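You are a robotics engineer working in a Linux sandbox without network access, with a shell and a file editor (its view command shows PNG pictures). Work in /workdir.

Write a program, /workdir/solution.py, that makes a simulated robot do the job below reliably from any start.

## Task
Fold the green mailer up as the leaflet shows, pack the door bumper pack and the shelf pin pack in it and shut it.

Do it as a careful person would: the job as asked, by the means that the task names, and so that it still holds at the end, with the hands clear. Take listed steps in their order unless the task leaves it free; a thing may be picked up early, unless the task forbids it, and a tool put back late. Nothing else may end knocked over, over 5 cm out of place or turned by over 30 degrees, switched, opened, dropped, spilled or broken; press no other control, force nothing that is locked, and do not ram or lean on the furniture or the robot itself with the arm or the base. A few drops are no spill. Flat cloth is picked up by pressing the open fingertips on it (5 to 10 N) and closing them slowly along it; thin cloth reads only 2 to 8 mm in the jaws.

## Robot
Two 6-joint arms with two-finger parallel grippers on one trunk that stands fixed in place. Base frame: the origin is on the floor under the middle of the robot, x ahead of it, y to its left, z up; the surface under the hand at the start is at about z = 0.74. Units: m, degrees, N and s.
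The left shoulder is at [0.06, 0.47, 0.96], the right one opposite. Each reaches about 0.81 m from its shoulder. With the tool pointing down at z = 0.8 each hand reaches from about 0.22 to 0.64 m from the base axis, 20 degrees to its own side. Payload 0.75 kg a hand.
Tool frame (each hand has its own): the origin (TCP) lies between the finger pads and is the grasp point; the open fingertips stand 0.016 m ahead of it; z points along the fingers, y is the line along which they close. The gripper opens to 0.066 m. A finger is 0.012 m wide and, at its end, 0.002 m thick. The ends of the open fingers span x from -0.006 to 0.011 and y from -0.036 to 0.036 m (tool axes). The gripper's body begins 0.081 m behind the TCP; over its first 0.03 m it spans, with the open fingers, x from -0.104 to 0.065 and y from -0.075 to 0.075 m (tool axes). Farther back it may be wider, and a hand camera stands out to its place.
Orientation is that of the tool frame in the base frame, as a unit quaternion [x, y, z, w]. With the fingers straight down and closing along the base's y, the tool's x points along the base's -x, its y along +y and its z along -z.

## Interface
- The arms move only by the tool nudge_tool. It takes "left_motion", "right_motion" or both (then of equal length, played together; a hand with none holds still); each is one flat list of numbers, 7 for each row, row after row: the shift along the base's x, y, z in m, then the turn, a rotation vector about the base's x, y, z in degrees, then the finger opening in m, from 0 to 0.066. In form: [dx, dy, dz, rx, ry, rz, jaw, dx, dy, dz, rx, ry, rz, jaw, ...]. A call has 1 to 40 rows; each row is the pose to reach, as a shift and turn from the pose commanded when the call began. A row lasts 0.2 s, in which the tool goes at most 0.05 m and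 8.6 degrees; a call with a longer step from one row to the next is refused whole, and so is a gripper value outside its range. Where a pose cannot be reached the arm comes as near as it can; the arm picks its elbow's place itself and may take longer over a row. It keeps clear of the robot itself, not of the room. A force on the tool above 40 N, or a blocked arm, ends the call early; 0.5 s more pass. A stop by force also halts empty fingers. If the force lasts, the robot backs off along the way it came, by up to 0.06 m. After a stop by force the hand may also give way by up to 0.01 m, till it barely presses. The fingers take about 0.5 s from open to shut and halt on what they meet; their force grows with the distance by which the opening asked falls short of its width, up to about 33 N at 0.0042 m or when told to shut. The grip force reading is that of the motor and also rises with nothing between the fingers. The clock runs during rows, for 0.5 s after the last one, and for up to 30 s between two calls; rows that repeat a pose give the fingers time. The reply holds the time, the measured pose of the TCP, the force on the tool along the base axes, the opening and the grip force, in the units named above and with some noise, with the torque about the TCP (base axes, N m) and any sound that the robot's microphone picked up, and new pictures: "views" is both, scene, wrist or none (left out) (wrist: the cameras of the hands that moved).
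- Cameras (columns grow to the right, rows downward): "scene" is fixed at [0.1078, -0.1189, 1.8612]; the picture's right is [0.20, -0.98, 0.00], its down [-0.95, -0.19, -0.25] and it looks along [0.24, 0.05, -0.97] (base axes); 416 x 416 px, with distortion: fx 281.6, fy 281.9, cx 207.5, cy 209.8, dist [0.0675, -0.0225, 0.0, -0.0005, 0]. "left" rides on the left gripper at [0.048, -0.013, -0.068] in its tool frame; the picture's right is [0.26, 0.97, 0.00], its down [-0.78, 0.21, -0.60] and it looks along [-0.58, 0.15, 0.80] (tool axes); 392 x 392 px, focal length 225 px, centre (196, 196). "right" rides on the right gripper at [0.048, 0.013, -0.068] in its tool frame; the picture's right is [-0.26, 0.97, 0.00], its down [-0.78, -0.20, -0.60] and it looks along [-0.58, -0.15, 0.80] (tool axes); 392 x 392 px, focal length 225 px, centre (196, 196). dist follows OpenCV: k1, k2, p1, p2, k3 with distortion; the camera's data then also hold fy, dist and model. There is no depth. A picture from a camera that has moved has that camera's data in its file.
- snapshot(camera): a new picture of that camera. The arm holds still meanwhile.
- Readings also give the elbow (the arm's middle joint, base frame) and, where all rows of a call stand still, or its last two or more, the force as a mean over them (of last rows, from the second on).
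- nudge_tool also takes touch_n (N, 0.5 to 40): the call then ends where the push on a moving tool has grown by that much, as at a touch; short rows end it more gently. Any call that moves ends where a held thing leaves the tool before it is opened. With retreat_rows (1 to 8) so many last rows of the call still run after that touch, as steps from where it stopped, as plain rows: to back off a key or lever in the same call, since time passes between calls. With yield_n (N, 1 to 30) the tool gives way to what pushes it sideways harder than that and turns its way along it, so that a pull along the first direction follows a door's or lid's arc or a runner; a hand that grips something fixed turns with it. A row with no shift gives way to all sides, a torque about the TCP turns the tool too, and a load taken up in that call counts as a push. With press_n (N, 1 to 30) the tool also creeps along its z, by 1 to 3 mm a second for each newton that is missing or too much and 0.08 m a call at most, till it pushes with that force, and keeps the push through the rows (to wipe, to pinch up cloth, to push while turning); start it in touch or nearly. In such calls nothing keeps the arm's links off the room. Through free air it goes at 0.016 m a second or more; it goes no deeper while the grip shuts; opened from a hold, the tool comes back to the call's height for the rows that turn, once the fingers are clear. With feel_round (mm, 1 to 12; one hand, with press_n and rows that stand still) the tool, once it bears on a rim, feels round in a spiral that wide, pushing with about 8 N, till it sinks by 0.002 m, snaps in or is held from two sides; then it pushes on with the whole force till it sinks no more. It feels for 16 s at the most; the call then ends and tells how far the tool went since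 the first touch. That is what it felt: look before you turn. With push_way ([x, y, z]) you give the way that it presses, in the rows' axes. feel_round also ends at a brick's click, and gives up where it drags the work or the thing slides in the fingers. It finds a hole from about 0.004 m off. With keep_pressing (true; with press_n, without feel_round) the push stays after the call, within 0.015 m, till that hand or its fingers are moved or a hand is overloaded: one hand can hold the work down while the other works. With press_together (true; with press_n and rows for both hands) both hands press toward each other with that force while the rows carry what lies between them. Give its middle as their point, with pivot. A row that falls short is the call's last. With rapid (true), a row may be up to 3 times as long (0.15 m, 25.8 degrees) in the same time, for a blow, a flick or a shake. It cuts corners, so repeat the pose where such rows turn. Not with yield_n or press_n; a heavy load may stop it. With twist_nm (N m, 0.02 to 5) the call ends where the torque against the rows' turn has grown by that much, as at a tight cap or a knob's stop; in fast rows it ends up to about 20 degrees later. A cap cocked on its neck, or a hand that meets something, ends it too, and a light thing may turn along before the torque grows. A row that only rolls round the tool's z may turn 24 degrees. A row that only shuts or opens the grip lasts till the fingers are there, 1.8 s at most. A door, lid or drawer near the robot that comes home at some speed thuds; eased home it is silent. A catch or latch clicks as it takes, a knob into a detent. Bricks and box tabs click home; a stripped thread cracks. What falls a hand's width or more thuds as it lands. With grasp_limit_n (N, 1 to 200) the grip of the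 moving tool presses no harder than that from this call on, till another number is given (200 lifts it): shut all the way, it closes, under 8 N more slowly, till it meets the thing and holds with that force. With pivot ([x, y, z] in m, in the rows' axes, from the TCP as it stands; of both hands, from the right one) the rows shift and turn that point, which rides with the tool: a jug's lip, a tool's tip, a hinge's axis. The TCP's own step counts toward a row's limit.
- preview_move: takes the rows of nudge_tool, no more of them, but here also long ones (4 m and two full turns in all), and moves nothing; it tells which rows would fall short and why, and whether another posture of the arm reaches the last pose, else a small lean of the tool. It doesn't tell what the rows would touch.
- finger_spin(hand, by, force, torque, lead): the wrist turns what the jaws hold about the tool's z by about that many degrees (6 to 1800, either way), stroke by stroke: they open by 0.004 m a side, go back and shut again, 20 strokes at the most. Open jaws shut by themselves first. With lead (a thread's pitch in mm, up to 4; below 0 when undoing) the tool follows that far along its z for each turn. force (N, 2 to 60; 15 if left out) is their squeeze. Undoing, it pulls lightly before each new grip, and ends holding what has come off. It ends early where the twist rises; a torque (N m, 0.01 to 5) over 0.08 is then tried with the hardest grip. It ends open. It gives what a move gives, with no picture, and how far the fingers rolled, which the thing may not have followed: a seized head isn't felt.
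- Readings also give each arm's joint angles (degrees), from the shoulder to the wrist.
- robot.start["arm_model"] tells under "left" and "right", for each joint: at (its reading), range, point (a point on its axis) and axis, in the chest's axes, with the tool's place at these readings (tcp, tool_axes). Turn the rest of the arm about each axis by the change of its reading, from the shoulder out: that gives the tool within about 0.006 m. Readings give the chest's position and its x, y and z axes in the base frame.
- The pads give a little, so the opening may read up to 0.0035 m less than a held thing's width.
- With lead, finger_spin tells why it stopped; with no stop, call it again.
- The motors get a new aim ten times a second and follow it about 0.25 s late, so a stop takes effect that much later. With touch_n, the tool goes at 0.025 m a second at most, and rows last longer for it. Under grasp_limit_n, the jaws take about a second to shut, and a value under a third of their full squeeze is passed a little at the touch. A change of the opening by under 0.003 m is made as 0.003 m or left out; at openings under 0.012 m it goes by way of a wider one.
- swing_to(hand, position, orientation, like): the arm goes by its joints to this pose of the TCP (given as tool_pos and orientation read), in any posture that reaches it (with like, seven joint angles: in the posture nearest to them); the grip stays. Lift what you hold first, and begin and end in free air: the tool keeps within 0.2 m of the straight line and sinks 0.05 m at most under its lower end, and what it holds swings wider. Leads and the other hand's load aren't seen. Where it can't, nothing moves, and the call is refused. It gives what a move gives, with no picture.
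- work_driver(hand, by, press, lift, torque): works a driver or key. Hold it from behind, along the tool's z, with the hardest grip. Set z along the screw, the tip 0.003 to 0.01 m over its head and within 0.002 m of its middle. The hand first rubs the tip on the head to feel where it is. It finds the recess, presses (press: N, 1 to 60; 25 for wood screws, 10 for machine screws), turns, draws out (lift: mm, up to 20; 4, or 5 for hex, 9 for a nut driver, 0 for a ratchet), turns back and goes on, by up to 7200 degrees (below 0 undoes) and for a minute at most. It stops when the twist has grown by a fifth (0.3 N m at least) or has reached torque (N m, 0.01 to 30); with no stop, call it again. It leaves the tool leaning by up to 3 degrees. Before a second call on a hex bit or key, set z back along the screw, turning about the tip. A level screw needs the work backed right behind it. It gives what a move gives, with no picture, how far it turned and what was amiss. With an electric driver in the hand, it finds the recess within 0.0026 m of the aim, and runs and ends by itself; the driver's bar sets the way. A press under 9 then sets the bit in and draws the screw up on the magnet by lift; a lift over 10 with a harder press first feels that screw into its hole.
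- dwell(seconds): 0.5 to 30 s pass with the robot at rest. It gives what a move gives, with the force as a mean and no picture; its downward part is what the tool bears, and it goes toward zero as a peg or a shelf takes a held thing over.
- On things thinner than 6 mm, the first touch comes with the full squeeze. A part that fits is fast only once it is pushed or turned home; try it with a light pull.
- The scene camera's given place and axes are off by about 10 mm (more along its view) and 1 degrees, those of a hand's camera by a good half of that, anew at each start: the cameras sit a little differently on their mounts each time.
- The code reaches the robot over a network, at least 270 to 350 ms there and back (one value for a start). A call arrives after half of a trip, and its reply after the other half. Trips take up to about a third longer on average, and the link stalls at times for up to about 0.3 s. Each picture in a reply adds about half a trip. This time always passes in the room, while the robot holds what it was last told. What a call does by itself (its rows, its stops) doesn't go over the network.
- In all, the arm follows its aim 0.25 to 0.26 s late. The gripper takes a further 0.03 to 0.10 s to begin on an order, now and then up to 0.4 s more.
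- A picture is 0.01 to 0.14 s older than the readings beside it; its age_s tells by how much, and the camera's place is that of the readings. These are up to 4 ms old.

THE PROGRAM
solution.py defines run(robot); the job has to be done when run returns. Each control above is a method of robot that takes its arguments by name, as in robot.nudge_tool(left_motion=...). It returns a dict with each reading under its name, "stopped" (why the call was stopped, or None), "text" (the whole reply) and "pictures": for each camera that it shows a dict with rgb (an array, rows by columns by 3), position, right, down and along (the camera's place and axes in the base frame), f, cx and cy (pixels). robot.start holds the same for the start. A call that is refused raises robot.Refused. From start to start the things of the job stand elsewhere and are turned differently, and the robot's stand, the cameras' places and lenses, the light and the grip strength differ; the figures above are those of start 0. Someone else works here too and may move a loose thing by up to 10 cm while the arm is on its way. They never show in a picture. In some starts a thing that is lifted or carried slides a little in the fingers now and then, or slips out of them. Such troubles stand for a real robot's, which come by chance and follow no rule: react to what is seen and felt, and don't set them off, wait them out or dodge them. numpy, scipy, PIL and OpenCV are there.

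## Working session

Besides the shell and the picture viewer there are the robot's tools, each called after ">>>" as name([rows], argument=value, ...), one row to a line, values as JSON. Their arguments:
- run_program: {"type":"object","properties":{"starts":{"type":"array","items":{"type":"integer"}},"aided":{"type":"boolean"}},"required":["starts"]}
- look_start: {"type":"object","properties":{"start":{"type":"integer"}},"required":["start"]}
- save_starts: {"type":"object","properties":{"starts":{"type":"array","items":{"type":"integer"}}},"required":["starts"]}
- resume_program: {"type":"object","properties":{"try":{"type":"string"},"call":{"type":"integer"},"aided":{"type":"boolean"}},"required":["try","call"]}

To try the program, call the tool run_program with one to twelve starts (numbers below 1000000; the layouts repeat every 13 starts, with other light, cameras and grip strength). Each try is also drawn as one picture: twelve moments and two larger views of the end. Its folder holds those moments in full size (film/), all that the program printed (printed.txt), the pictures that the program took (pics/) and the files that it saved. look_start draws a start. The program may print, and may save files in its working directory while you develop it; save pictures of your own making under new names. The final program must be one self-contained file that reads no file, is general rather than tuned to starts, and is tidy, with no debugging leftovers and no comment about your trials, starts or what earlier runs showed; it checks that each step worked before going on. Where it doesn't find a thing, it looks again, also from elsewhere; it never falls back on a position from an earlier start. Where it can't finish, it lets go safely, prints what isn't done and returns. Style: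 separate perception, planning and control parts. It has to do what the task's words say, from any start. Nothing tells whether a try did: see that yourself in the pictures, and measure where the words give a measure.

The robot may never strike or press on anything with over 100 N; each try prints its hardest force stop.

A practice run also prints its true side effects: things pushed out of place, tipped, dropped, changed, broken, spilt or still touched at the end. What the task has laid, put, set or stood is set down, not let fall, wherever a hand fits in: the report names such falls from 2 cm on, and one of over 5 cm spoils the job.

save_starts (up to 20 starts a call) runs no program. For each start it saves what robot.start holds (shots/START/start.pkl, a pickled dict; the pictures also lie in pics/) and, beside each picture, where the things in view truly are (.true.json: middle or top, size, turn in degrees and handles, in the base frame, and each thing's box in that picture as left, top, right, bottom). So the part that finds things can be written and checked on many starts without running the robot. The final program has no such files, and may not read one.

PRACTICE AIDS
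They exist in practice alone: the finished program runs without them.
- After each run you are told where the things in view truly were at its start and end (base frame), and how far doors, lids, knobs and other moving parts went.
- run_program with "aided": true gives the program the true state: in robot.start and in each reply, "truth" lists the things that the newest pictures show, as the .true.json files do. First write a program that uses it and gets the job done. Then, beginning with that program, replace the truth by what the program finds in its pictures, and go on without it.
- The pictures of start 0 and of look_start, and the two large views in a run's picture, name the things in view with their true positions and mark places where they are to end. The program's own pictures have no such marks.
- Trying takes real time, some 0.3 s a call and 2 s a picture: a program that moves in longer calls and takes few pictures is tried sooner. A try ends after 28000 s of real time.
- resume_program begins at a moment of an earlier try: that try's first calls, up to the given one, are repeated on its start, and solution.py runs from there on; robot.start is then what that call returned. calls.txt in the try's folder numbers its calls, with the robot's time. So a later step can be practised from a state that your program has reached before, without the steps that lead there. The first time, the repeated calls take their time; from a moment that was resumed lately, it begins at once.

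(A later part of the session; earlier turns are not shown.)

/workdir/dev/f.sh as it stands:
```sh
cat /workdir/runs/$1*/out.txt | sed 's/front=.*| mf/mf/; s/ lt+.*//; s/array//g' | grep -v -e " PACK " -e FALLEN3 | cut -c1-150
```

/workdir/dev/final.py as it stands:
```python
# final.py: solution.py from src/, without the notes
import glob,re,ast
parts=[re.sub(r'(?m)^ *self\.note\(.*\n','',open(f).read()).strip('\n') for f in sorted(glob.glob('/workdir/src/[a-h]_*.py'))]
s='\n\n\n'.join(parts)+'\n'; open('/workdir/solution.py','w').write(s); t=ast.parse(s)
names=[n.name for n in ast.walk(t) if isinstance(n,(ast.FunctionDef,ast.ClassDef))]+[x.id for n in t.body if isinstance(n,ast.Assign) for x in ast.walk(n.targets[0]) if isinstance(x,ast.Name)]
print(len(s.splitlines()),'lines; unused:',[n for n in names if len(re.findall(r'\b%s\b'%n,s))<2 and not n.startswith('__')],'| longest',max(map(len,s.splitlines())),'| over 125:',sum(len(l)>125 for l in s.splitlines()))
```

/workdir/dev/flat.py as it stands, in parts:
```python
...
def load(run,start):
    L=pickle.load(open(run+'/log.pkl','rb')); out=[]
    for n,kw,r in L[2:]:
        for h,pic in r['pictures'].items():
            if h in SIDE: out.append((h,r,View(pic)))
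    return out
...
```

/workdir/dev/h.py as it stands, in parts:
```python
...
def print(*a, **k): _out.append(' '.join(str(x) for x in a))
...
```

```bash
cd /workdir; for r in 070 071 072 073; do echo "# $r"; sh dev/f.sh $r | grep -v ' S2 ' | uniq | cut -c1-120 | head -24; done; python3 - <<'E'
import pickle,glob,numpy as np
from scipy.spatial.transform import Rotation as R
L=pickle.load(open(glob.glob('runs/076*')[0]+'/log.pkl','rb'))
for n,kw,r,i in L:
    if 929<=i<=944 and n=='nudge_tool':
        A=R.from_quat(r['right_orientation']).as_matrix()
        print(i,np.round(1e3*np.array(r['right_tool_pos'])+16*A[:,2]),r['right_wrist_force'],r['right_opening'],r['right_grip_force'],r.get('heard'),r['stopped'],len(kw.get('right_motion',[]))//7)
E
```

```text
# 070
== step 11 put the packs in call 382 t 1197
DROP left 55
Backing off, as the shelf pin pack is not between the fingers
414 FALLEN2 shelf true [-50.  -1.  12.] -2 180 seen (([-51.,  -1.,  12.]), 0, 'top', ([-51.,  -1.,  21.]))
DROP right 45
Backing off, as the door bumper pack is not between the fingers
435 FALLEN2 door  true [ 69. -17.  48.] 1 50 seen (([ 67., -19.,  52.]), 47, 'top', ([ 88., -38.,  95.]))
1972, in run < 1506, in pack < 1345, in achieve < 1506, in <lambda> < 1516, in put_in < 1457, in pick_up < 1442, in slid
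# 071
== step 11 put the packs in call 382 t 1197
DROP left 55
Backing off, as the shelf pin pack is not between the fingers
414 FALLEN2 shelf true [-77.   2.  25.] -1 90 seen (([-73.,   1.,  32.]), 83, 'top', ([-76.,   1.,  54.]))
426 FALLEN2 shelf true [-77.   2.  25.] -1 90 seen (([-74.,   0.,  31.]), 79, 'top', ([-78.,   1.,  54.]))
438 FALLEN2 shelf true [-77.   2.  25.] -1 90 seen (([-73.,   1.,  32.]), 83, 'top', ([-76.,   1.,  54.]))
450 FALLEN2 shelf true [-77.   2.  25.] 0 90 seen (([-74.,   1.,  32.]), 81, 'top', ([-77.,   1.,  54.]))
462 FALLEN2 shelf true [-77.   2.  25.] -1 90 seen (([-73.,   1.,  33.]), 59, 'top', ([-85.,   2.,  52.]))
474 FALLEN2 shelf true [-77.   2.  25.] -1 90 seen (([-73.,   1.,  33.]), 59, 'top', ([-83., -10.,  54.]))
486 FALLEN2 shelf true [-77.   2.  25.] -1 90 seen (([-73.,   1.,  32.]), 80, 'top', ([-77.,   1.,  54.]))
498 FALLEN2 shelf true [-77.   2.  25.] -1 90 seen (([-73.,  -0.,  32.]), 81, 'top', ([-77.,   2.,  54.]))
510 FALLEN2 shelf true [-77.   2.  25.] -1 90 seen (([-73.,   0.,  32.]), 79, 'top', ([-78.,   1.,  54.]))
1988, in run < 1516, in pack < 1359, in achieve <run_path>.Trouble: it did not work in 9 tries
# 072
== step 11 put the packs in call 382 t 1197
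DROP left 55
Backing off, as the shelf pin pack is not between the fingers
414 FALLEN2 shelf true [-51.  -2.  12.] 0 180 seen (([-52.,  -2.,  12.]), 0, 'top', ([-52.,  -2.,  21.]))
426 FALLEN2 shelf true [-51.  -2.  12.] -1 180 seen (([-52.,  -3.,  12.]), 0, 'top', ([-52.,  -3.,  21.]))
438 FALLEN2 shelf true [-51.  -2.  12.] -1 180 seen (([-51.,  -3.,  12.]), 0, 'top', ([-51.,  -3.,  21.]))
460 FALLEN2 shelf true [-47.   1.  12.] -1 180 seen (([-48.,  -0.,  12.]), 0, 'top', ([-48.,  -0.,  21.]))
472 FALLEN2 shelf true [-42.   3.  12.] -1 180 seen (([-42.,   2.,  12.]), 0, 'top', ([-42.,   2.,  21.]))
490 FALLEN2 shelf true [-33.   5.  12.] 0 180 seen (([-34.,   4.,  12.]), 0, 'top', ([-34.,   4.,  21.]))
DROP right 45
Backing off, as the door bumper pack is not between the fingers
517 FALLEN2 door  true [ 69. -17.  49.] 3 51 seen (([ 68., -17.,  49.]), 51, 'top', ([ 86., -36.,  94.]))
535 FALLEN2 door  true [ 69. -15.  12.] 0 0 seen (([ 68., -14.,  12.]), 0, 'top', ([ 68., -14.,  21.]))
552 FALLEN2 door  true [ 69. -16.  12.] 0 0 seen (([ 68., -14.,  12.]), 0, 'top', ([ 68., -14.,  21.]))
573 FALLEN2 door  true [ 68. -14.  12.] -1 0 seen (([ 67., -14.,  12.]), 0, 'top', ([ 67., -14.,  21.]))
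594 FALLEN2 door  true [ 68. -13.  12.] 0 0 seen (([ 66., -13.,  12.]), 0, 'top', ([ 66., -13.,  21.]))
615 FALLEN2 door  true [ 67. -13.  12.] 0 0 seen (([ 67., -12.,  12.]), 0, 'top', ([ 67., -12.,  21.]))
636 FALLEN2 door  true [ 66. -12.  12.] 0 0 seen (([ 66., -13.,  12.]), 0, 'top', ([ 66., -13.,  21.]))
657 FALLEN2 door  true [ 66. -12.  12.] 0 0 seen (([ 65., -12.,  12.]), 0, 'top', ([ 65., -12.,  21.]))
678 FALLEN2 door  true [ 66. -13.  12.] 0 0 seen (([ 65., -12.,  12.]), 0, 'top', ([ 65., -12.,  21.]))
1988, in run < 1516, in pack < 1359, in achieve <run_path>.Trouble: it did not work in 9 tries
# 073
== step 11 put the packs in call 382 t 1197
DROP left 60
Backing off, as the shelf pin pack is not between the fingers
415 FALLEN2 shelf true [-457.  216.    9.] 147 0 seen (([-445.,  213.,    9.]), 0, 'top', ([-445.,  213.,   18.]))
433 FALLEN2 shelf true [-32.   9.  12.] 0 0 seen (([-33.,   9.,  12.]), 0, 'top', ([-33.,   9.,  21.]))
DROP right 45
Backing off, as the door bumper pack is not between the fingers
454 FALLEN2 door  true [ 57. -14.  12.] -3 0 seen (([ 57., -14.,  12.]), 0, 'top', ([ 57., -14.,  21.]))
469 FALLEN2 door  true [37.  2. 12.] -3 0 seen (([36.,  3., 12.]), 0, 'top', ([36.,  3., 21.]))
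486 FALLEN2 door  true [36.  5. 12.] 0 0 seen (([35.,  5., 12.]), 0, 'top', ([35.,  5., 21.]))
== end call 486 t 1480
930 [360. -51. 818.] [-1.1, -3.4, 0.9] 0.061 0.0 None None 32
932 [359. -51. 784.] [0.1, -0.4, 1.5] 0.061 0.0 None None 4
933 [359. -52. 767.] [0.8, 0.1, 0.5] 0.061 0.0 None None 5
934 [360. -52. 749.] [-2.1, -2.5, 1.4] 0.061 0.0 None None 6
935 [362. -51. 749.] [-2.1, -2.1, 1.7] 0.0488 9.4 None None 6
936 [361. -50. 764.] [1.0, 2.2, -2.5] 0.0488 9.7 None None 2
937 [362. -52. 822.] [0.1, 1.3, -3.0] 0.0488 10.0 None None 6
938 [362. -52. 823.] [3.2, 3.3, -0.8] 0.0488 9.7 None None 3
939 [362. -53. 757.] [-0.3, -1.1, 0.6] 0.0488 9.6 None None 7
940 [363. -51. 749.] [-2.4, -3.9, 1.9] 0.0578 0.0 None None 8
941 [360. -52. 861.] [0.1, 0.1, -3.0] 0.0578 0.2 None None 9
942 [ 357. -167. 1015.] [2.6, 2.1, -0.2] 0.0658 0.1 None None 37
```

```bash
cd /workdir
python3 dev/final.py; cp solution.py dev/final_v2.py; awk 'length>125{print FILENAME": "FNR": "length}' solution.py | wc -l
```

```text
1924 lines; unused: [] | longest 148 | over 125: 31
31
```

>>> run_program(starts=[117,118,119,120,121,122,123,124,125,126,127,128])

```text
start 117: the program ran to its end; ended at 1428 s after 442 calls; force stops 0; side effects: none; picture: runs/077_start117/film.png
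truly, at the start (base frame, m): green mailer middle [0.355, 0.027, 0.741], turned -66.0 degrees; door bumper pack middle [0.399, -0.295, 0.749], turned 178.0 degrees; green mailer inside top [0.359, 0.029, 0.743], turned -66.0 degrees; shelf pin pack middle [0.365, 0.353, 0.749], turned 111.0 degrees; green mailer right front ear middle [0.323, -0.129, 0.741], turned to -0.0 degrees (shut 90.0, open 0.0); green mailer right outer wall middle [0.411, -0.095, 0.741], turned to 0.0 degrees (shut 90.0, open 0.0); green mailer right wall top middle [0.425, -0.127, 0.741], turned to 0.0 degrees (shut 90.0, open 0.0); green mailer front wall middle [0.269, -0.012, 0.741], turned to 0.0 degrees (shut 90.0, open 0.0); green mailer right inner wall middle [0.44, -0.158, 0.741], turned to 0.0 degrees (shut 90.0, open 0.0); green mailer right back ear middle [0.494, -0.051, 0.741], turned to 0.0 degrees (shut 90.0, open 0.0); green mailer back wall middle [0.442, 0.067, 0.741], turned to -0.0 degrees (shut 90.0, open 0.0); green mailer left front ear middle [0.216, 0.106, 0.741], turned to -0.0 degrees (shut 90.0, open 0.0); green mailer left outer wall middle [0.3, 0.15, 0.741], turned to 0.0 degrees (shut 90.0, open 0.0); green mailer left wall top middle [0.285, 0.182, 0.741], turned to 0.0 degrees (shut 90.0, open 0.0); green mailer left inner wall middle [0.271, 0.213, 0.741], turned to 0.0 degrees (shut 90.0, open 0.0); green mailer left back ear middle [0.388, 0.184, 0.741], turned to 0.0 degrees (shut 90.0, open 0.0)
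truly, at the end (base frame, m): green mailer left wall top middle [0.349, 0.099, 0.805], turned to 81.7 degrees (shut 90.0, open 0.0); green mailer right wall top middle [0.366, -0.101, 0.805], turned to 83.5 degrees (shut 90.0, open 0.0); green mailer left lid wing middle [0.349, 0.091, 0.779], turned to 89.1 degrees (shut 90.0, open 0.0); green mailer left outer wall middle [0.348, 0.102, 0.773], turned to 89.6 degrees (shut 90.0, open 0.0); green mailer right lid wing middle [0.366, -0.092, 0.779], turned to 92.0 degrees (shut 90.0, open 0.0); green mailer left inner wall middle [0.349, 0.095, 0.774], turned to 97.6 degrees (shut 90.0, open 0.0); green mailer right outer wall middle [0.367, -0.104, 0.773], turned to 89.6 degrees (shut 90.0, open 0.0); green mailer right inner wall middle [0.366, -0.097, 0.774], turned to 95.8 degrees (shut 90.0, open 0.0); green mailer lid middle [0.358, -0.001, 0.802], turned to 91.0 degrees (shut 90.0, open 0.0); green mailer front wall middle [0.293, -0.007, 0.773], turned to 89.2 degrees (shut 90.0, open 0.0); green mailer tuck flap middle [0.296, -0.006, 0.772], turned to 88.7 degrees (shut 90.0, open 0.0); green mailer back wall middle [0.421, 0.005, 0.773], turned to 91.2 degrees (shut 90.0, open 0.0); mailer leaflet middle [0.645, -0.445, 0.873], turned -96.0 degrees
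truly, parts that move: green mailer right front ear turns from 90 (shut) to 0 (open) degrees: -0 at the start, -39.7 to 158 on the way, 89.6 at the end; green mailer right outer wall turns from 90 (shut) to 0 (open) degrees: 0 at the start, -0.6 to 90.8 on the way, 89.6 at the end; green mailer right wall top turns from 90 (shut) to 0 (open) degrees: 0 at the start, -0.1 to 98.3 on the way, 83.5 at the end; green mailer front wall turns from 90 (shut) to 0 (open) degrees: 0 at the start, 0 to 149.7 on the way, 89.2 at the end; green mailer right inner wall turns from 90 (shut) to 0 (open) degrees: 0 at the start, 0 to 117.5 on the way, 95.8 at the end; green mailer right back ear turns from 90 (shut) to 0 (open) degrees: 0 at the start, -55.3 to 150.6 on the way, 89.6 at the end; green mailer back wall turns from 90 (shut) to 0 (open) degrees: -0 at the start, -0 to 102.4 on the way, 91.2 at the end; green mailer left front ear turns from 90 (shut) to 0 (open) degrees: -0 at the start, -39.7 to 154.1 on the way, 89.6 at the end
The mailer is folded, packed and shut.

start 118: the program ran to its end; ended at 1482 s after 465 calls; force stops 0; side effects: none; picture: runs/077_start118/film.png
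truly, at the start (base frame, m): green mailer middle [0.271, 0.039, 0.741], turned -101.0 degrees; door bumper pack middle [0.37, -0.211, 0.749], turned 131.0 degrees; green mailer inside top [0.275, 0.039, 0.743], turned -101.0 degrees; shelf pin pack middle [0.575, 0.235, 0.749], turned -8.0 degrees; green mailer left back ear middle [0.388, 0.148, 0.741], turned to 0.0 degrees (shut 90.0, open 0.0); green mailer left inner wall middle [0.309, 0.24, 0.741], turned to 0.0 degrees (shut 90.0, open 0.0); green mailer left wall top middle [0.303, 0.206, 0.741], turned to 0.0 degrees (shut 90.0, open 0.0); green mailer left outer wall middle [0.296, 0.172, 0.741], turned to 0.0 degrees (shut 90.0, open 0.0); green mailer left lid wing middle [0.48, 0.117, 0.741], turned to 0.0 degrees (shut 90.0, open 0.0); green mailer right outer wall middle [0.245, -0.093, 0.741], turned to 0.0 degrees (shut 90.0, open 0.0); green mailer right wall top middle [0.239, -0.128, 0.741], turned to 0.0 degrees (shut 90.0, open 0.0); green mailer left front ear middle [0.203, 0.183, 0.741], turned to -0.0 degrees (shut 90.0, open 0.0); green mailer right inner wall middle [0.232, -0.161, 0.741], turned to 0.0 degrees (shut 90.0, open 0.0); green mailer right back ear middle [0.339, -0.105, 0.741], turned to 0.0 degrees (shut 90.0, open 0.0); green mailer back wall middle [0.365, 0.021, 0.741], turned to -0.0 degrees (shut 90.0, open 0.0); green mailer right front ear middle [0.154, -0.069, 0.741], turned to -0.0 degrees (shut 90.0, open 0.0)
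truly, at the end (base frame, m): green mailer left wall top middle [0.353, 0.089, 0.805], turned to 81.2 degrees (shut 90.0, open 0.0); green mailer right wall top middle [0.366, -0.111, 0.805], turned to 78.2 degrees (shut 90.0, open 0.0); green mailer left lid wing middle [0.354, 0.079, 0.779], turned to 92.5 degrees (shut 90.0, open 0.0); green mailer left outer wall middle [0.353, 0.092, 0.773], turned to 89.6 degrees (shut 90.0, open 0.0); green mailer left inner wall middle [0.353, 0.085, 0.775], turned to 98.1 degrees (shut 90.0, open 0.0); green mailer right lid wing middle [0.366, -0.103, 0.779], turned to 91.2 degrees (shut 90.0, open 0.0); green mailer right outer wall middle [0.366, -0.115, 0.773], turned to 89.7 degrees (shut 90.0, open 0.0); green mailer right inner wall middle [0.366, -0.108, 0.775], turned to 101.0 degrees (shut 90.0, open 0.0); green mailer lid middle [0.36, -0.011, 0.802], turned to 91.3 degrees (shut 90.0, open 0.0); green mailer front wall middle [0.295, -0.016, 0.773], turned to 89.4 degrees (shut 90.0, open 0.0); green mailer tuck flap middle [0.299, -0.015, 0.772], turned to 88.3 degrees (shut 90.0, open 0.0); green mailer back wall middle [0.423, -0.007, 0.773], turned to 90.8 degrees (shut 90.0, open 0.0); mailer leaflet middle [0.643, -0.347, 0.873], turned -79.0 degrees
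truly, parts that move: green mailer left back ear turns from 90 (shut) to 0 (open) degrees: 0 at the start, -32.1 to 151.2 on the way, 89.6 at the end; green mailer left inner wall turns from 90 (shut) to 0 (open) degrees: 0 at the start, 0 to 110.6 on the way, 98.1 at the end; green mailer left wall top turns from 90 (shut) to 0 (open) degrees: 0 at the start, 0 to 98.1 on the way, 81.2 at the end; green mailer left outer wall turns from 90 (shut) to 0 (open) degrees: 0 at the start, 0 to 92.4 on the way, 89.6 at the end; green mailer left lid wing turns from 90 (shut) to 0 (open) degrees: 0 at the start, -10.9 to 156.5 on the way, 92.5 at the end; green mailer right outer wall turns from 90 (shut) to 0 (open) degrees: 0 at the start, -0.4 to 90.4 on the way, 89.7 at the end; green mailer right wall top turns from 90 (shut) to 0 (open) degrees: 0 at the start, -0.4 to 79.6 on the way, 78.2 at the end; green mailer left front ear turns from 90 (shut) to 0 (open) degrees: -0 at the start, -45.3 to 150.3 on the way, 89.6 at the end
The mailer is folded, packed and shut.

start 119: the program ran to its end; ended at 1411 s after 425 calls; force stops 0; side effects: none; picture: runs/077_start119/film.png
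truly, at the start (base frame, m): green mailer middle [0.391, 0.169, 0.741], turned -59.0 degrees; door bumper pack middle [0.458, -0.232, 0.749], turned -157.0 degrees; green mailer inside top [0.394, 0.171, 0.743], turned -59.0 degrees; shelf pin pack middle [0.522, 0.496, 0.749], turned 164.0 degrees; green mailer right front ear middle [0.378, 0.01, 0.741], turned to -0.0 degrees (shut 90.0, open 0.0); green mailer front wall middle [0.31, 0.119, 0.741], turned to 0.0 degrees (shut 90.0, open 0.0); green mailer left back ear middle [0.404, 0.328, 0.741], turned to 0.0 degrees (shut 90.0, open 0.0); green mailer left wall top middle [0.302, 0.314, 0.741], turned to 0.0 degrees (shut 90.0, open 0.0); green mailer left outer wall middle [0.321, 0.284, 0.741], turned to 0.0 degrees (shut 90.0, open 0.0); green mailer left inner wall middle [0.285, 0.343, 0.741], turned to 0.0 degrees (shut 90.0, open 0.0); green mailer left lid wing middle [0.493, 0.367, 0.741], turned to 0.0 degrees (shut 90.0, open 0.0); green mailer right outer wall middle [0.461, 0.054, 0.741], turned to 0.0 degrees (shut 90.0, open 0.0); green mailer right wall top middle [0.48, 0.024, 0.741], turned to 0.0 degrees (shut 90.0, open 0.0); green mailer right inner wall middle [0.497, -0.005, 0.741], turned to 0.0 degrees (shut 90.0, open 0.0); green mailer back wall middle [0.473, 0.219, 0.741], turned to -0.0 degrees (shut 90.0, open 0.0); green mailer left front ear middle [0.243, 0.229, 0.741], turned to -0.0 degrees (shut 90.0, open 0.0)
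truly, at the end (base frame, m): green mailer right wall top middle [0.351, -0.104, 0.805], turned to 78.1 degrees (shut 90.0, open 0.0); green mailer left wall top middle [0.332, 0.095, 0.805], turned to 81.1 degrees (shut 90.0, open 0.0); green mailer right lid wing middle [0.35, -0.095, 0.779], turned to 93.0 degrees (shut 90.0, open 0.0); green mailer left lid wing middle [0.333, 0.086, 0.779], turned to 92.3 degrees (shut 90.0, open 0.0); green mailer left outer wall middle [0.332, 0.098, 0.773], turned to 89.6 degrees (shut 90.0, open 0.0); green mailer right outer wall middle [0.352, -0.108, 0.773], turned to 89.7 degrees (shut 90.0, open 0.0); green mailer right inner wall middle [0.351, -0.101, 0.775], turned to 101.1 degrees (shut 90.0, open 0.0); green mailer left inner wall middle [0.333, 0.091, 0.775], turned to 98.1 degrees (shut 90.0, open 0.0); green mailer lid middle [0.342, -0.005, 0.802], turned to 91.1 degrees (shut 90.0, open 0.0); green mailer front wall middle [0.278, -0.011, 0.773], turned to 89.3 degrees (shut 90.0, open 0.0); green mailer tuck flap middle [0.281, -0.01, 0.772], turned to 88.5 degrees (shut 90.0, open 0.0); green mailer back wall middle [0.405, 0.001, 0.773], turned to 91.0 degrees (shut 90.0, open 0.0); mailer leaflet middle [0.683, -0.272, 0.873], turned -94.0 degrees
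truly, parts that move: green mailer right front ear turns from 90 (shut) to 0 (open) degrees: -0 at the start, -53.2 to 161.1 on the way, 89.6 at the end; green mailer front wall turns from 90 (shut) to 0 (open) degrees: 0 at the start, 0 to 153.3 on the way, 89.3 at the end; green mailer left back ear turns from 90 (shut) to 0 (open) degrees: 0 at the start, -40.2 to 150.8 on the way, 89.6 at the end; green mailer left wall top turns from 90 (shut) to 0 (open) degrees: 0 at the start, 0 to 98 on the way, 81.1 at the end; green mailer left outer wall turns from 90 (shut) to 0 (open) degrees: 0 at the start, 0 to 90.5 on the way, 89.6 at the end; green mailer left inner wall turns from 90 (shut) to 0 (open) degrees: 0 at the start, 0 to 109.7 on the way, 98.1 at the end; green mailer left lid wing turns from 90 (shut) to 0 (open) degrees: 0 at the start, -9.5 to 156.5 on the way, 92.3 at the end; green mailer right outer wall turns from 90 (shut) to 0 (open) degrees: 0 at the start, -0.8 to 90.5 on the way, 89.7 at the end
The mailer is folded, packed and shut.

start 120: the program ran to its end; ended at 1655 s after 496 calls; force stops 1, the hardest at 40 N; side effects: none; picture: runs/077_start120/film.png
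truly, at the start (base frame, m): green mailer middle [0.32, -0.081, 0.741], turned -81.0 degrees; door bumper pack middle [0.381, -0.388, 0.749], turned 30.0 degrees; green mailer inside top [0.324, -0.081, 0.743], turned -81.0 degrees; shelf pin pack middle [0.485, 0.216, 0.749], turned -20.0 degrees; green mailer left outer wall middle [0.298, 0.052, 0.741], turned to 0.0 degrees (shut 90.0, open 0.0); green mailer left back ear middle [0.392, 0.061, 0.741], turned to 0.0 degrees (shut 90.0, open 0.0); green mailer left wall top middle [0.293, 0.086, 0.741], turned to 0.0 degrees (shut 90.0, open 0.0); green mailer left inner wall middle [0.287, 0.12, 0.741], turned to 0.0 degrees (shut 90.0, open 0.0); mailer leaflet middle [0.655, -0.468, 0.873], turned -79.0 degrees; green mailer back wall middle [0.414, -0.066, 0.741], turned to -0.0 degrees (shut 90.0, open 0.0); green mailer left front ear middle [0.206, 0.031, 0.741], turned to -0.0 degrees (shut 90.0, open 0.0); green mailer left lid wing middle [0.49, 0.063, 0.741], turned to 0.0 degrees (shut 90.0, open 0.0); green mailer right inner wall middle [0.352, -0.283, 0.741], turned to 0.0 degrees (shut 90.0, open 0.0); green mailer front wall middle [0.226, -0.096, 0.741], turned to 0.0 degrees (shut 90.0, open 0.0); green mailer lid middle [0.507, -0.051, 0.741], turned to -0.0 degrees (shut 90.0, open 0.0); green mailer right wall top middle [0.347, -0.249, 0.741], turned to 0.0 degrees (shut 90.0, open 0.0)
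truly, at the end (base frame, m): green mailer middle [0.354, 0.099, 0.741], turned -88.0 degrees; door bumper pack middle [0.381, -0.388, 0.749], turned 30.0 degrees; green mailer inside top [0.358, 0.099, 0.743], turned -88.0 degrees; shelf pin pack middle [0.333, 0.451, 0.749], turned 0.0 degrees; green mailer right lid wing middle [0.474, -0.012, 0.851], turned to 0.3 degrees (shut 90.0, open 0.0); green mailer left inner wall middle [0.348, 0.279, 0.806], turned to 12.8 degrees (shut 90.0, open 0.0); green mailer right inner wall middle [0.358, -0.013, 0.805], turned to 81.0 degrees (shut 90.0, open 0.0); green mailer right wall top middle [0.36, -0.043, 0.795], turned to 34.3 degrees (shut 90.0, open 0.0); green mailer left wall top middle [0.348, 0.256, 0.78], turned to 2.3 degrees (shut 90.0, open 0.0); green mailer left front ear middle [0.315, 0.198, 0.772], turned to 88.2 degrees (shut 90.0, open 0.0); green mailer left lid wing middle [0.463, 0.218, 0.853], turned to 8.7 degrees (shut 90.0, open 0.0); green mailer right back ear middle [0.398, -0.002, 0.775], turned to 85.3 degrees (shut 90.0, open 0.0); green mailer right outer wall middle [0.359, -0.024, 0.767], turned to 52.3 degrees (shut 90.0, open 0.0); green mailer right front ear middle [0.322, -0.002, 0.772], turned to 89.6 degrees (shut 90.0, open 0.0); green mailer left outer wall middle [0.349, 0.228, 0.76], turned to 35.4 degrees (shut 90.0, open 0.0); green mailer left back ear middle [0.39, 0.207, 0.775], turned to 77.0 degrees (shut 90.0, open 0.0)
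truly, parts that move: green mailer left outer wall turns from 90 (shut) to 0 (open) degrees: 0 at the start, 0 to 90.6 on the way, 35.4 at the end; green mailer left back ear turns from 90 (shut) to 0 (open) degrees: 0 at the start, -51.5 to 150 on the way, 77 at the end; green mailer left wall top turns from 90 (shut) to 0 (open) degrees: 0 at the start, 0 to 8.8 on the way, 2.3 at the end; green mailer left inner wall turns from 90 (shut) to 0 (open) degrees: 0 at the start, 0 to 21.8 on the way, 12.8 at the end; green mailer back wall turns from 90 (shut) to 0 (open) degrees: -0 at the start, -0 to 102.1 on the way, 82.5 at the end; green mailer left front ear turns from 90 (shut) to 0 (open) degrees: -0 at the start, -59.5 to 156.1 on the way, 88.2 at the end; green mailer left lid wing turns from 90 (shut) to 0 (open) degrees: 0 at the start, -0.4 to 44.8 on the way, 8.7 at the end; green mailer right inner wall turns from 90 (shut) to 0 (open) degrees: 0 at the start, 0 to 138.7 on the way, 81 at the end
Stopped, as it did not work in 5 tries. Not done: lock the right side wall; lock the left side wall; fold the tuck flap; fold the wings; put the packs in; shut the lid.

start 121: the program ran to its end; ended at 1446 s after 437 calls; force stops 0; side effects: none; picture: runs/077_start121/film.png
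truly, at the start (base frame, m): green mailer middle [0.334, 0.038, 0.741], turned -94.0 degrees; door bumper pack middle [0.454, -0.21, 0.749], turned 110.0 degrees; green mailer inside top [0.338, 0.038, 0.743], turned -94.0 degrees; shelf pin pack middle [0.48, 0.357, 0.749], turned -172.0 degrees; green mailer left inner wall middle [0.349, 0.242, 0.741], turned to 0.0 degrees (shut 90.0, open 0.0); green mailer left back ear middle [0.437, 0.159, 0.741], turned to 0.0 degrees (shut 90.0, open 0.0); green mailer left wall top middle [0.347, 0.207, 0.741], turned to 0.0 degrees (shut 90.0, open 0.0); green mailer right outer wall middle [0.323, -0.097, 0.741], turned to 0.0 degrees (shut 90.0, open 0.0); green mailer left lid wing middle [0.533, 0.139, 0.741], turned to 0.0 degrees (shut 90.0, open 0.0); green mailer right wall top middle [0.321, -0.131, 0.741], turned to 0.0 degrees (shut 90.0, open 0.0); green mailer left outer wall middle [0.344, 0.173, 0.741], turned to 0.0 degrees (shut 90.0, open 0.0); green mailer right inner wall middle [0.318, -0.166, 0.741], turned to 0.0 degrees (shut 90.0, open 0.0); green mailer right back ear middle [0.418, -0.097, 0.741], turned to 0.0 degrees (shut 90.0, open 0.0); green mailer right front ear middle [0.23, -0.083, 0.741], turned to -0.0 degrees (shut 90.0, open 0.0); green mailer back wall middle [0.429, 0.031, 0.741], turned to -0.0 degrees (shut 90.0, open 0.0); green mailer right lid wing middle [0.515, -0.092, 0.741], turned to 0.0 degrees (shut 90.0, open 0.0)
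truly, at the end (base frame, m): green mailer right wall top middle [0.369, -0.105, 0.805], turned to 77.9 degrees (shut 90.0, open 0.0); green mailer left wall top middle [0.36, 0.095, 0.805], turned to 81.0 degrees (shut 90.0, open 0.0); green mailer left lid wing middle [0.36, 0.085, 0.779], turned to 93.0 degrees (shut 90.0, open 0.0); green mailer right lid wing middle [0.369, -0.096, 0.779], turned to 92.8 degrees (shut 90.0, open 0.0); green mailer left outer wall middle [0.36, 0.098, 0.773], turned to 89.6 degrees (shut 90.0, open 0.0); green mailer left inner wall middle [0.36, 0.091, 0.775], turned to 98.2 degrees (shut 90.0, open 0.0); green mailer right inner wall middle [0.369, -0.102, 0.775], turned to 101.3 degrees (shut 90.0, open 0.0); green mailer right outer wall middle [0.369, -0.109, 0.773], turned to 89.7 degrees (shut 90.0, open 0.0); green mailer lid middle [0.365, -0.005, 0.802], turned to 91.1 degrees (shut 90.0, open 0.0); green mailer front wall middle [0.3, -0.008, 0.773], turned to 89.3 degrees (shut 90.0, open 0.0); green mailer tuck flap middle [0.303, -0.008, 0.772], turned to 88.4 degrees (shut 90.0, open 0.0); green mailer back wall middle [0.428, -0.002, 0.773], turned to 91.0 degrees (shut 90.0, open 0.0); mailer leaflet middle [0.674, -0.296, 0.873], turned -100.0 degrees
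truly, parts that move: green mailer left inner wall turns from 90 (shut) to 0 (open) degrees: 0 at the start, 0 to 114.5 on the way, 98.2 at the end; green mailer left back ear turns from 90 (shut) to 0 (open) degrees: 0 at the start, -41.9 to 151.7 on the way, 89.6 at the end; green mailer left wall top turns from 90 (shut) to 0 (open) degrees: 0 at the start, -0.5 to 98.1 on the way, 81 at the end; green mailer right outer wall turns from 90 (shut) to 0 (open) degrees: 0 at the start, 0 to 90.5 on the way, 89.7 at the end; green mailer left lid wing turns from 90 (shut) to 0 (open) degrees: 0 at the start, -10.5 to 155.9 on the way, 93 at the end; green mailer right wall top turns from 90 (shut) to 0 (open) degrees: 0 at the start, -0.5 to 79.5 on the way, 77.9 at the end; green mailer left outer wall turns from 90 (shut) to 0 (open) degrees: 0 at the start, 0 to 90.4 on the way, 89.6 at the end; green mailer right inner wall turns from 90 (shut) to 0 (open) degrees: 0 at the start, 0 to 117.7 on the way, 101.3 at the end
The mailer is folded, packed and shut.

start 122: the program ran to its end; ended at 1492 s after 461 calls; force stops 0; side effects: none; picture: runs/077_start122/film.png
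truly, at the start (base frame, m): green mailer middle [0.369, 0.166, 0.741], turned -81.0 degrees; door bumper pack middle [0.478, -0.191, 0.749], turned 8.0 degrees; green mailer inside top [0.373, 0.167, 0.743], turned -81.0 degrees; shelf pin pack middle [0.604, 0.399, 0.749], turned -91.0 degrees; green mailer left wall top middle [0.342, 0.334, 0.741], turned to 0.0 degrees (shut 90.0, open 0.0); green mailer left inner wall middle [0.337, 0.368, 0.741], turned to 0.0 degrees (shut 90.0, open 0.0); green mailer left outer wall middle [0.347, 0.3, 0.741], turned to 0.0 degrees (shut 90.0, open 0.0); green mailer left back ear middle [0.442, 0.308, 0.741], turned to 0.0 degrees (shut 90.0, open 0.0); green mailer right front ear middle [0.296, 0.025, 0.741], turned to -0.0 degrees (shut 90.0, open 0.0); green mailer left front ear middle [0.255, 0.279, 0.741], turned to -0.0 degrees (shut 90.0, open 0.0); green mailer right wall top middle [0.396, -0.001, 0.741], turned to 0.0 degrees (shut 90.0, open 0.0); green mailer right outer wall middle [0.39, 0.033, 0.741], turned to 0.0 degrees (shut 90.0, open 0.0); green mailer right inner wall middle [0.401, -0.035, 0.741], turned to 0.0 degrees (shut 90.0, open 0.0); green mailer front wall middle [0.275, 0.151, 0.741], turned to 0.0 degrees (shut 90.0, open 0.0); green mailer left lid wing middle [0.539, 0.311, 0.741], turned to 0.0 degrees (shut 90.0, open 0.0); green mailer back wall middle [0.463, 0.182, 0.741], turned to -0.0 degrees (shut 90.0, open 0.0)
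truly, at the end (base frame, m): green mailer left wall top middle [0.345, 0.094, 0.805], turned to 80.9 degrees (shut 90.0, open 0.0); green mailer right wall top middle [0.365, -0.106, 0.805], turned to 82.7 degrees (shut 90.0, open 0.0); green mailer left lid wing middle [0.346, 0.084, 0.779], turned to 93.9 degrees (shut 90.0, open 0.0); green mailer left outer wall middle [0.344, 0.097, 0.773], turned to 89.6 degrees (shut 90.0, open 0.0); green mailer left inner wall middle [0.345, 0.09, 0.775], turned to 98.3 degrees (shut 90.0, open 0.0); green mailer right lid wing middle [0.364, -0.097, 0.779], turned to 91.6 degrees (shut 90.0, open 0.0); green mailer right outer wall middle [0.365, -0.109, 0.773], turned to 89.6 degrees (shut 90.0, open 0.0); green mailer right inner wall middle [0.365, -0.102, 0.774], turned to 96.6 degrees (shut 90.0, open 0.0); green mailer lid middle [0.355, -0.006, 0.802], turned to 91.0 degrees (shut 90.0, open 0.0); green mailer front wall middle [0.291, -0.013, 0.773], turned to 89.3 degrees (shut 90.0, open 0.0); green mailer tuck flap middle [0.294, -0.012, 0.772], turned to 88.6 degrees (shut 90.0, open 0.0); green mailer back wall middle [0.418, 0.0, 0.773], turned to 91.1 degrees (shut 90.0, open 0.0); mailer leaflet middle [0.704, -0.326, 0.873], turned -95.0 degrees
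truly, parts that move: green mailer left wall top turns from 90 (shut) to 0 (open) degrees: 0 at the start, -0.4 to 98 on the way, 80.9 at the end; green mailer left inner wall turns from 90 (shut) to 0 (open) degrees: 0 at the start, 0 to 117.4 on the way, 98.3 at the end; green mailer left outer wall turns from 90 (shut) to 0 (open) degrees: 0 at the start, 0 to 90.5 on the way, 89.6 at the end; green mailer left back ear turns from 90 (shut) to 0 (open) degrees: 0 at the start, -55.1 to 153.7 on the way, 89.6 at the end; green mailer right front ear turns from 90 (shut) to 0 (open) degrees: -0 at the start, -46.2 to 154.4 on the way, 89.6 at the end; green mailer left front ear turns from 90 (shut) to 0 (open) degrees: -0 at the start, -46.2 to 148.4 on the way, 89.6 at the end; green mailer right wall top turns from 90 (shut) to 0 (open) degrees: 0 at the start, -0.1 to 98.2 on the way, 82.7 at the end; green mailer right outer wall turns from 90 (shut) to 0 (open) degrees: 0 at the start, -0.8 to 92 on the way, 89.6 at the end
Backing off, as the door bumper pack is not between the fingers
The mailer is folded, packed and shut.

start 123: the program ran to its end; ended at 1507 s after 461 calls; force stops 0; side effects: none; picture: runs/077_start123/film.png
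truly, at the start (base frame, m): green mailer middle [0.291, -0.011, 0.741], turned -106.0 degrees; door bumper pack middle [0.417, -0.334, 0.749], turned 32.0 degrees; green mailer inside top [0.295, -0.012, 0.743], turned -106.0 degrees; shelf pin pack middle [0.58, 0.253, 0.749], turned -43.0 degrees; green mailer right back ear middle [0.348, -0.16, 0.741], turned to 0.0 degrees (shut 90.0, open 0.0); green mailer right outer wall middle [0.255, -0.141, 0.741], turned to 0.0 degrees (shut 90.0, open 0.0); green mailer right wall top middle [0.246, -0.175, 0.741], turned to 0.0 degrees (shut 90.0, open 0.0); green mailer right inner wall middle [0.236, -0.208, 0.741], turned to 0.0 degrees (shut 90.0, open 0.0); green mailer back wall middle [0.383, -0.037, 0.741], turned to -0.0 degrees (shut 90.0, open 0.0); green mailer right lid wing middle [0.444, -0.174, 0.741], turned to 0.0 degrees (shut 90.0, open 0.0); green mailer lid middle [0.474, -0.062, 0.741], turned to -0.0 degrees (shut 90.0, open 0.0); green mailer front wall middle [0.199, 0.014, 0.741], turned to 0.0 degrees (shut 90.0, open 0.0); green mailer tuck flap middle [0.561, -0.086, 0.741], turned to -0.0 degrees (shut 90.0, open 0.0); green mailer left back ear middle [0.417, 0.087, 0.741], turned to 0.0 degrees (shut 90.0, open 0.0); green mailer left outer wall middle [0.327, 0.119, 0.741], turned to 0.0 degrees (shut 90.0, open 0.0); green mailer left lid wing middle [0.506, 0.049, 0.741], turned to 0.0 degrees (shut 90.0, open 0.0)
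truly, at the end (base frame, m): green mailer right wall top middle [0.355, -0.102, 0.805], turned to 84.5 degrees (shut 90.0, open 0.0); green mailer left wall top middle [0.332, 0.097, 0.805], turned to 82.9 degrees (shut 90.0, open 0.0); green mailer left lid wing middle [0.333, 0.089, 0.779], turned to 91.7 degrees (shut 90.0, open 0.0); green mailer right lid wing middle [0.354, -0.093, 0.779], turned to 92.1 degrees (shut 90.0, open 0.0); green mailer left outer wall middle [0.332, 0.101, 0.773], turned to 89.6 degrees (shut 90.0, open 0.0); green mailer left inner wall middle [0.333, 0.094, 0.774], turned to 96.4 degrees (shut 90.0, open 0.0); green mailer right outer wall middle [0.355, -0.105, 0.773], turned to 89.6 degrees (shut 90.0, open 0.0); green mailer right inner wall middle [0.355, -0.098, 0.774], turned to 94.8 degrees (shut 90.0, open 0.0); green mailer lid middle [0.344, -0.002, 0.802], turned to 91.0 degrees (shut 90.0, open 0.0); green mailer front wall middle [0.28, -0.009, 0.773], turned to 89.3 degrees (shut 90.0, open 0.0); green mailer tuck flap middle [0.283, -0.009, 0.772], turned to 88.6 degrees (shut 90.0, open 0.0); green mailer back wall middle [0.407, 0.005, 0.773], turned to 91.1 degrees (shut 90.0, open 0.0); mailer leaflet middle [0.625, -0.416, 0.873], turned -93.0 degrees
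truly, parts that move: green mailer right back ear turns from 90 (shut) to 0 (open) degrees: 0 at the start, -45.1 to 153.3 on the way, 89.6 at the end; green mailer right outer wall turns from 90 (shut) to 0 (open) degrees: 0 at the start, -2.4 to 91.3 on the way, 89.6 at the end; green mailer right wall top turns from 90 (shut) to 0 (open) degrees: 0 at the start, -0.2 to 98.8 on the way, 84.5 at the end; green mailer right inner wall turns from 90 (shut) to 0 (open) degrees: 0 at the start, 0 to 114.9 on the way, 94.8 at the end; green mailer back wall turns from 90 (shut) to 0 (open) degrees: -0 at the start, -0 to 104.2 on the way, 91.1 at the end; green mailer right lid wing turns from 90 (shut) to 0 (open) degrees: 0 at the start, 0 to 156.2 on the way, 92.1 at the end; green mailer lid turns from 90 (shut) to 0 (open) degrees: -0 at the start, -62.4 to 91.2 on the way, 91 at the end; green mailer front wall turns from 90 (shut) to 0 (open) degrees: 0 at the start, 0 to 150.6 on the way, 89.3 at the end
Backing off, as the door bumper pack is no longer where it was
The mailer is folded, packed and shut.

start 124: the program ran to its end; ended at 1534 s after 479 calls; force stops 0; side effects: none; picture: runs/077_start124/film.png
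truly, at the start (base frame, m): green mailer middle [0.292, 0.019, 0.741], turned -62.0 degrees; door bumper pack middle [0.235, -0.256, 0.749], turned -99.0 degrees; green mailer inside top [0.296, 0.021, 0.743], turned -62.0 degrees; shelf pin pack middle [0.266, 0.354, 0.749], turned -77.0 degrees; green mailer left lid wing middle [0.407, 0.21, 0.741], turned to 0.0 degrees (shut 90.0, open 0.0); green mailer right outer wall middle [0.355, -0.101, 0.741], turned to 0.0 degrees (shut 90.0, open 0.0); green mailer right wall top middle [0.371, -0.131, 0.741], turned to 0.0 degrees (shut 90.0, open 0.0); green mailer left back ear middle [0.316, 0.177, 0.741], turned to 0.0 degrees (shut 90.0, open 0.0); green mailer right front ear middle [0.269, -0.139, 0.741], turned to -0.0 degrees (shut 90.0, open 0.0); green mailer right inner wall middle [0.387, -0.162, 0.741], turned to 0.0 degrees (shut 90.0, open 0.0); green mailer lid middle [0.46, 0.107, 0.741], turned to 0.0 degrees (shut 90.0, open 0.0); green mailer tuck flap middle [0.54, 0.149, 0.741], turned to -0.0 degrees (shut 90.0, open 0.0); green mailer right back ear middle [0.435, -0.051, 0.741], turned to 0.0 degrees (shut 90.0, open 0.0); green mailer back wall middle [0.377, 0.063, 0.741], turned to -0.0 degrees (shut 90.0, open 0.0); green mailer front wall middle [0.208, -0.026, 0.741], turned to 0.0 degrees (shut 90.0, open 0.0); green mailer left outer wall middle [0.229, 0.138, 0.741], turned to 0.0 degrees (shut 90.0, open 0.0)
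truly, at the end (base frame, m): green mailer left wall top middle [0.342, 0.089, 0.805], turned to 82.5 degrees (shut 90.0, open 0.0); green mailer right wall top middle [0.359, -0.11, 0.805], turned to 82.4 degrees (shut 90.0, open 0.0); green mailer left lid wing middle [0.343, 0.081, 0.779], turned to 91.7 degrees (shut 90.0, open 0.0); green mailer left outer wall middle [0.342, 0.093, 0.773], turned to 89.6 degrees (shut 90.0, open 0.0); green mailer right lid wing middle [0.358, -0.101, 0.779], turned to 93.8 degrees (shut 90.0, open 0.0); green mailer left inner wall middle [0.342, 0.086, 0.774], turned to 96.8 degrees (shut 90.0, open 0.0); green mailer right outer wall middle [0.359, -0.114, 0.773], turned to 89.6 degrees (shut 90.0, open 0.0); green mailer right inner wall middle [0.358, -0.106, 0.774], turned to 96.9 degrees (shut 90.0, open 0.0); green mailer lid middle [0.351, -0.01, 0.802], turned to 91.1 degrees (shut 90.0, open 0.0); green mailer front wall middle [0.286, -0.016, 0.773], turned to 89.4 degrees (shut 90.0, open 0.0); green mailer tuck flap middle [0.289, -0.016, 0.772], turned to 88.5 degrees (shut 90.0, open 0.0); green mailer back wall middle [0.413, -0.005, 0.773], turned to 91.0 degrees (shut 90.0, open 0.0); mailer leaflet middle [0.621, -0.446, 0.873], turned -71.0 degrees
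truly, parts that move: green mailer left lid wing turns from 90 (shut) to 0 (open) degrees: 0 at the start, -12.9 to 155 on the way, 91.7 at the end; green mailer right outer wall turns from 90 (shut) to 0 (open) degrees: 0 at the start, -0.1 to 90.4 on the way, 89.6 at the end; green mailer right wall top turns from 90 (shut) to 0 (open) degrees: 0 at the start, -0.7 to 82.8 on the way, 82.4 at the end; green mailer left back ear turns from 90 (shut) to 0 (open) degrees: 0 at the start, -44 to 152.4 on the way, 89.6 at the end; green mailer right front ear turns from 90 (shut) to 0 (open) degrees: -0 at the start, -48 to 154.4 on the way, 89.6 at the end; green mailer right inner wall turns from 90 (shut) to 0 (open) degrees: 0 at the start, 0 to 119 on the way, 96.9 at the end; green mailer lid turns from 90 (shut) to 0 (open) degrees: 0 at the start, -62.8 to 91.2 on the way, 91.1 at the end; green mailer tuck flap turns from 90 (shut) to 0 (open) degrees: -0 at the start, -0.9 to 125.5 on the way, 88.5 at the end
The mailer is folded, packed and shut.

start 125: the program ran to its end; ended at 1408 s after 427 calls; force stops 0; side effects: none; picture: runs/077_start125/film.png
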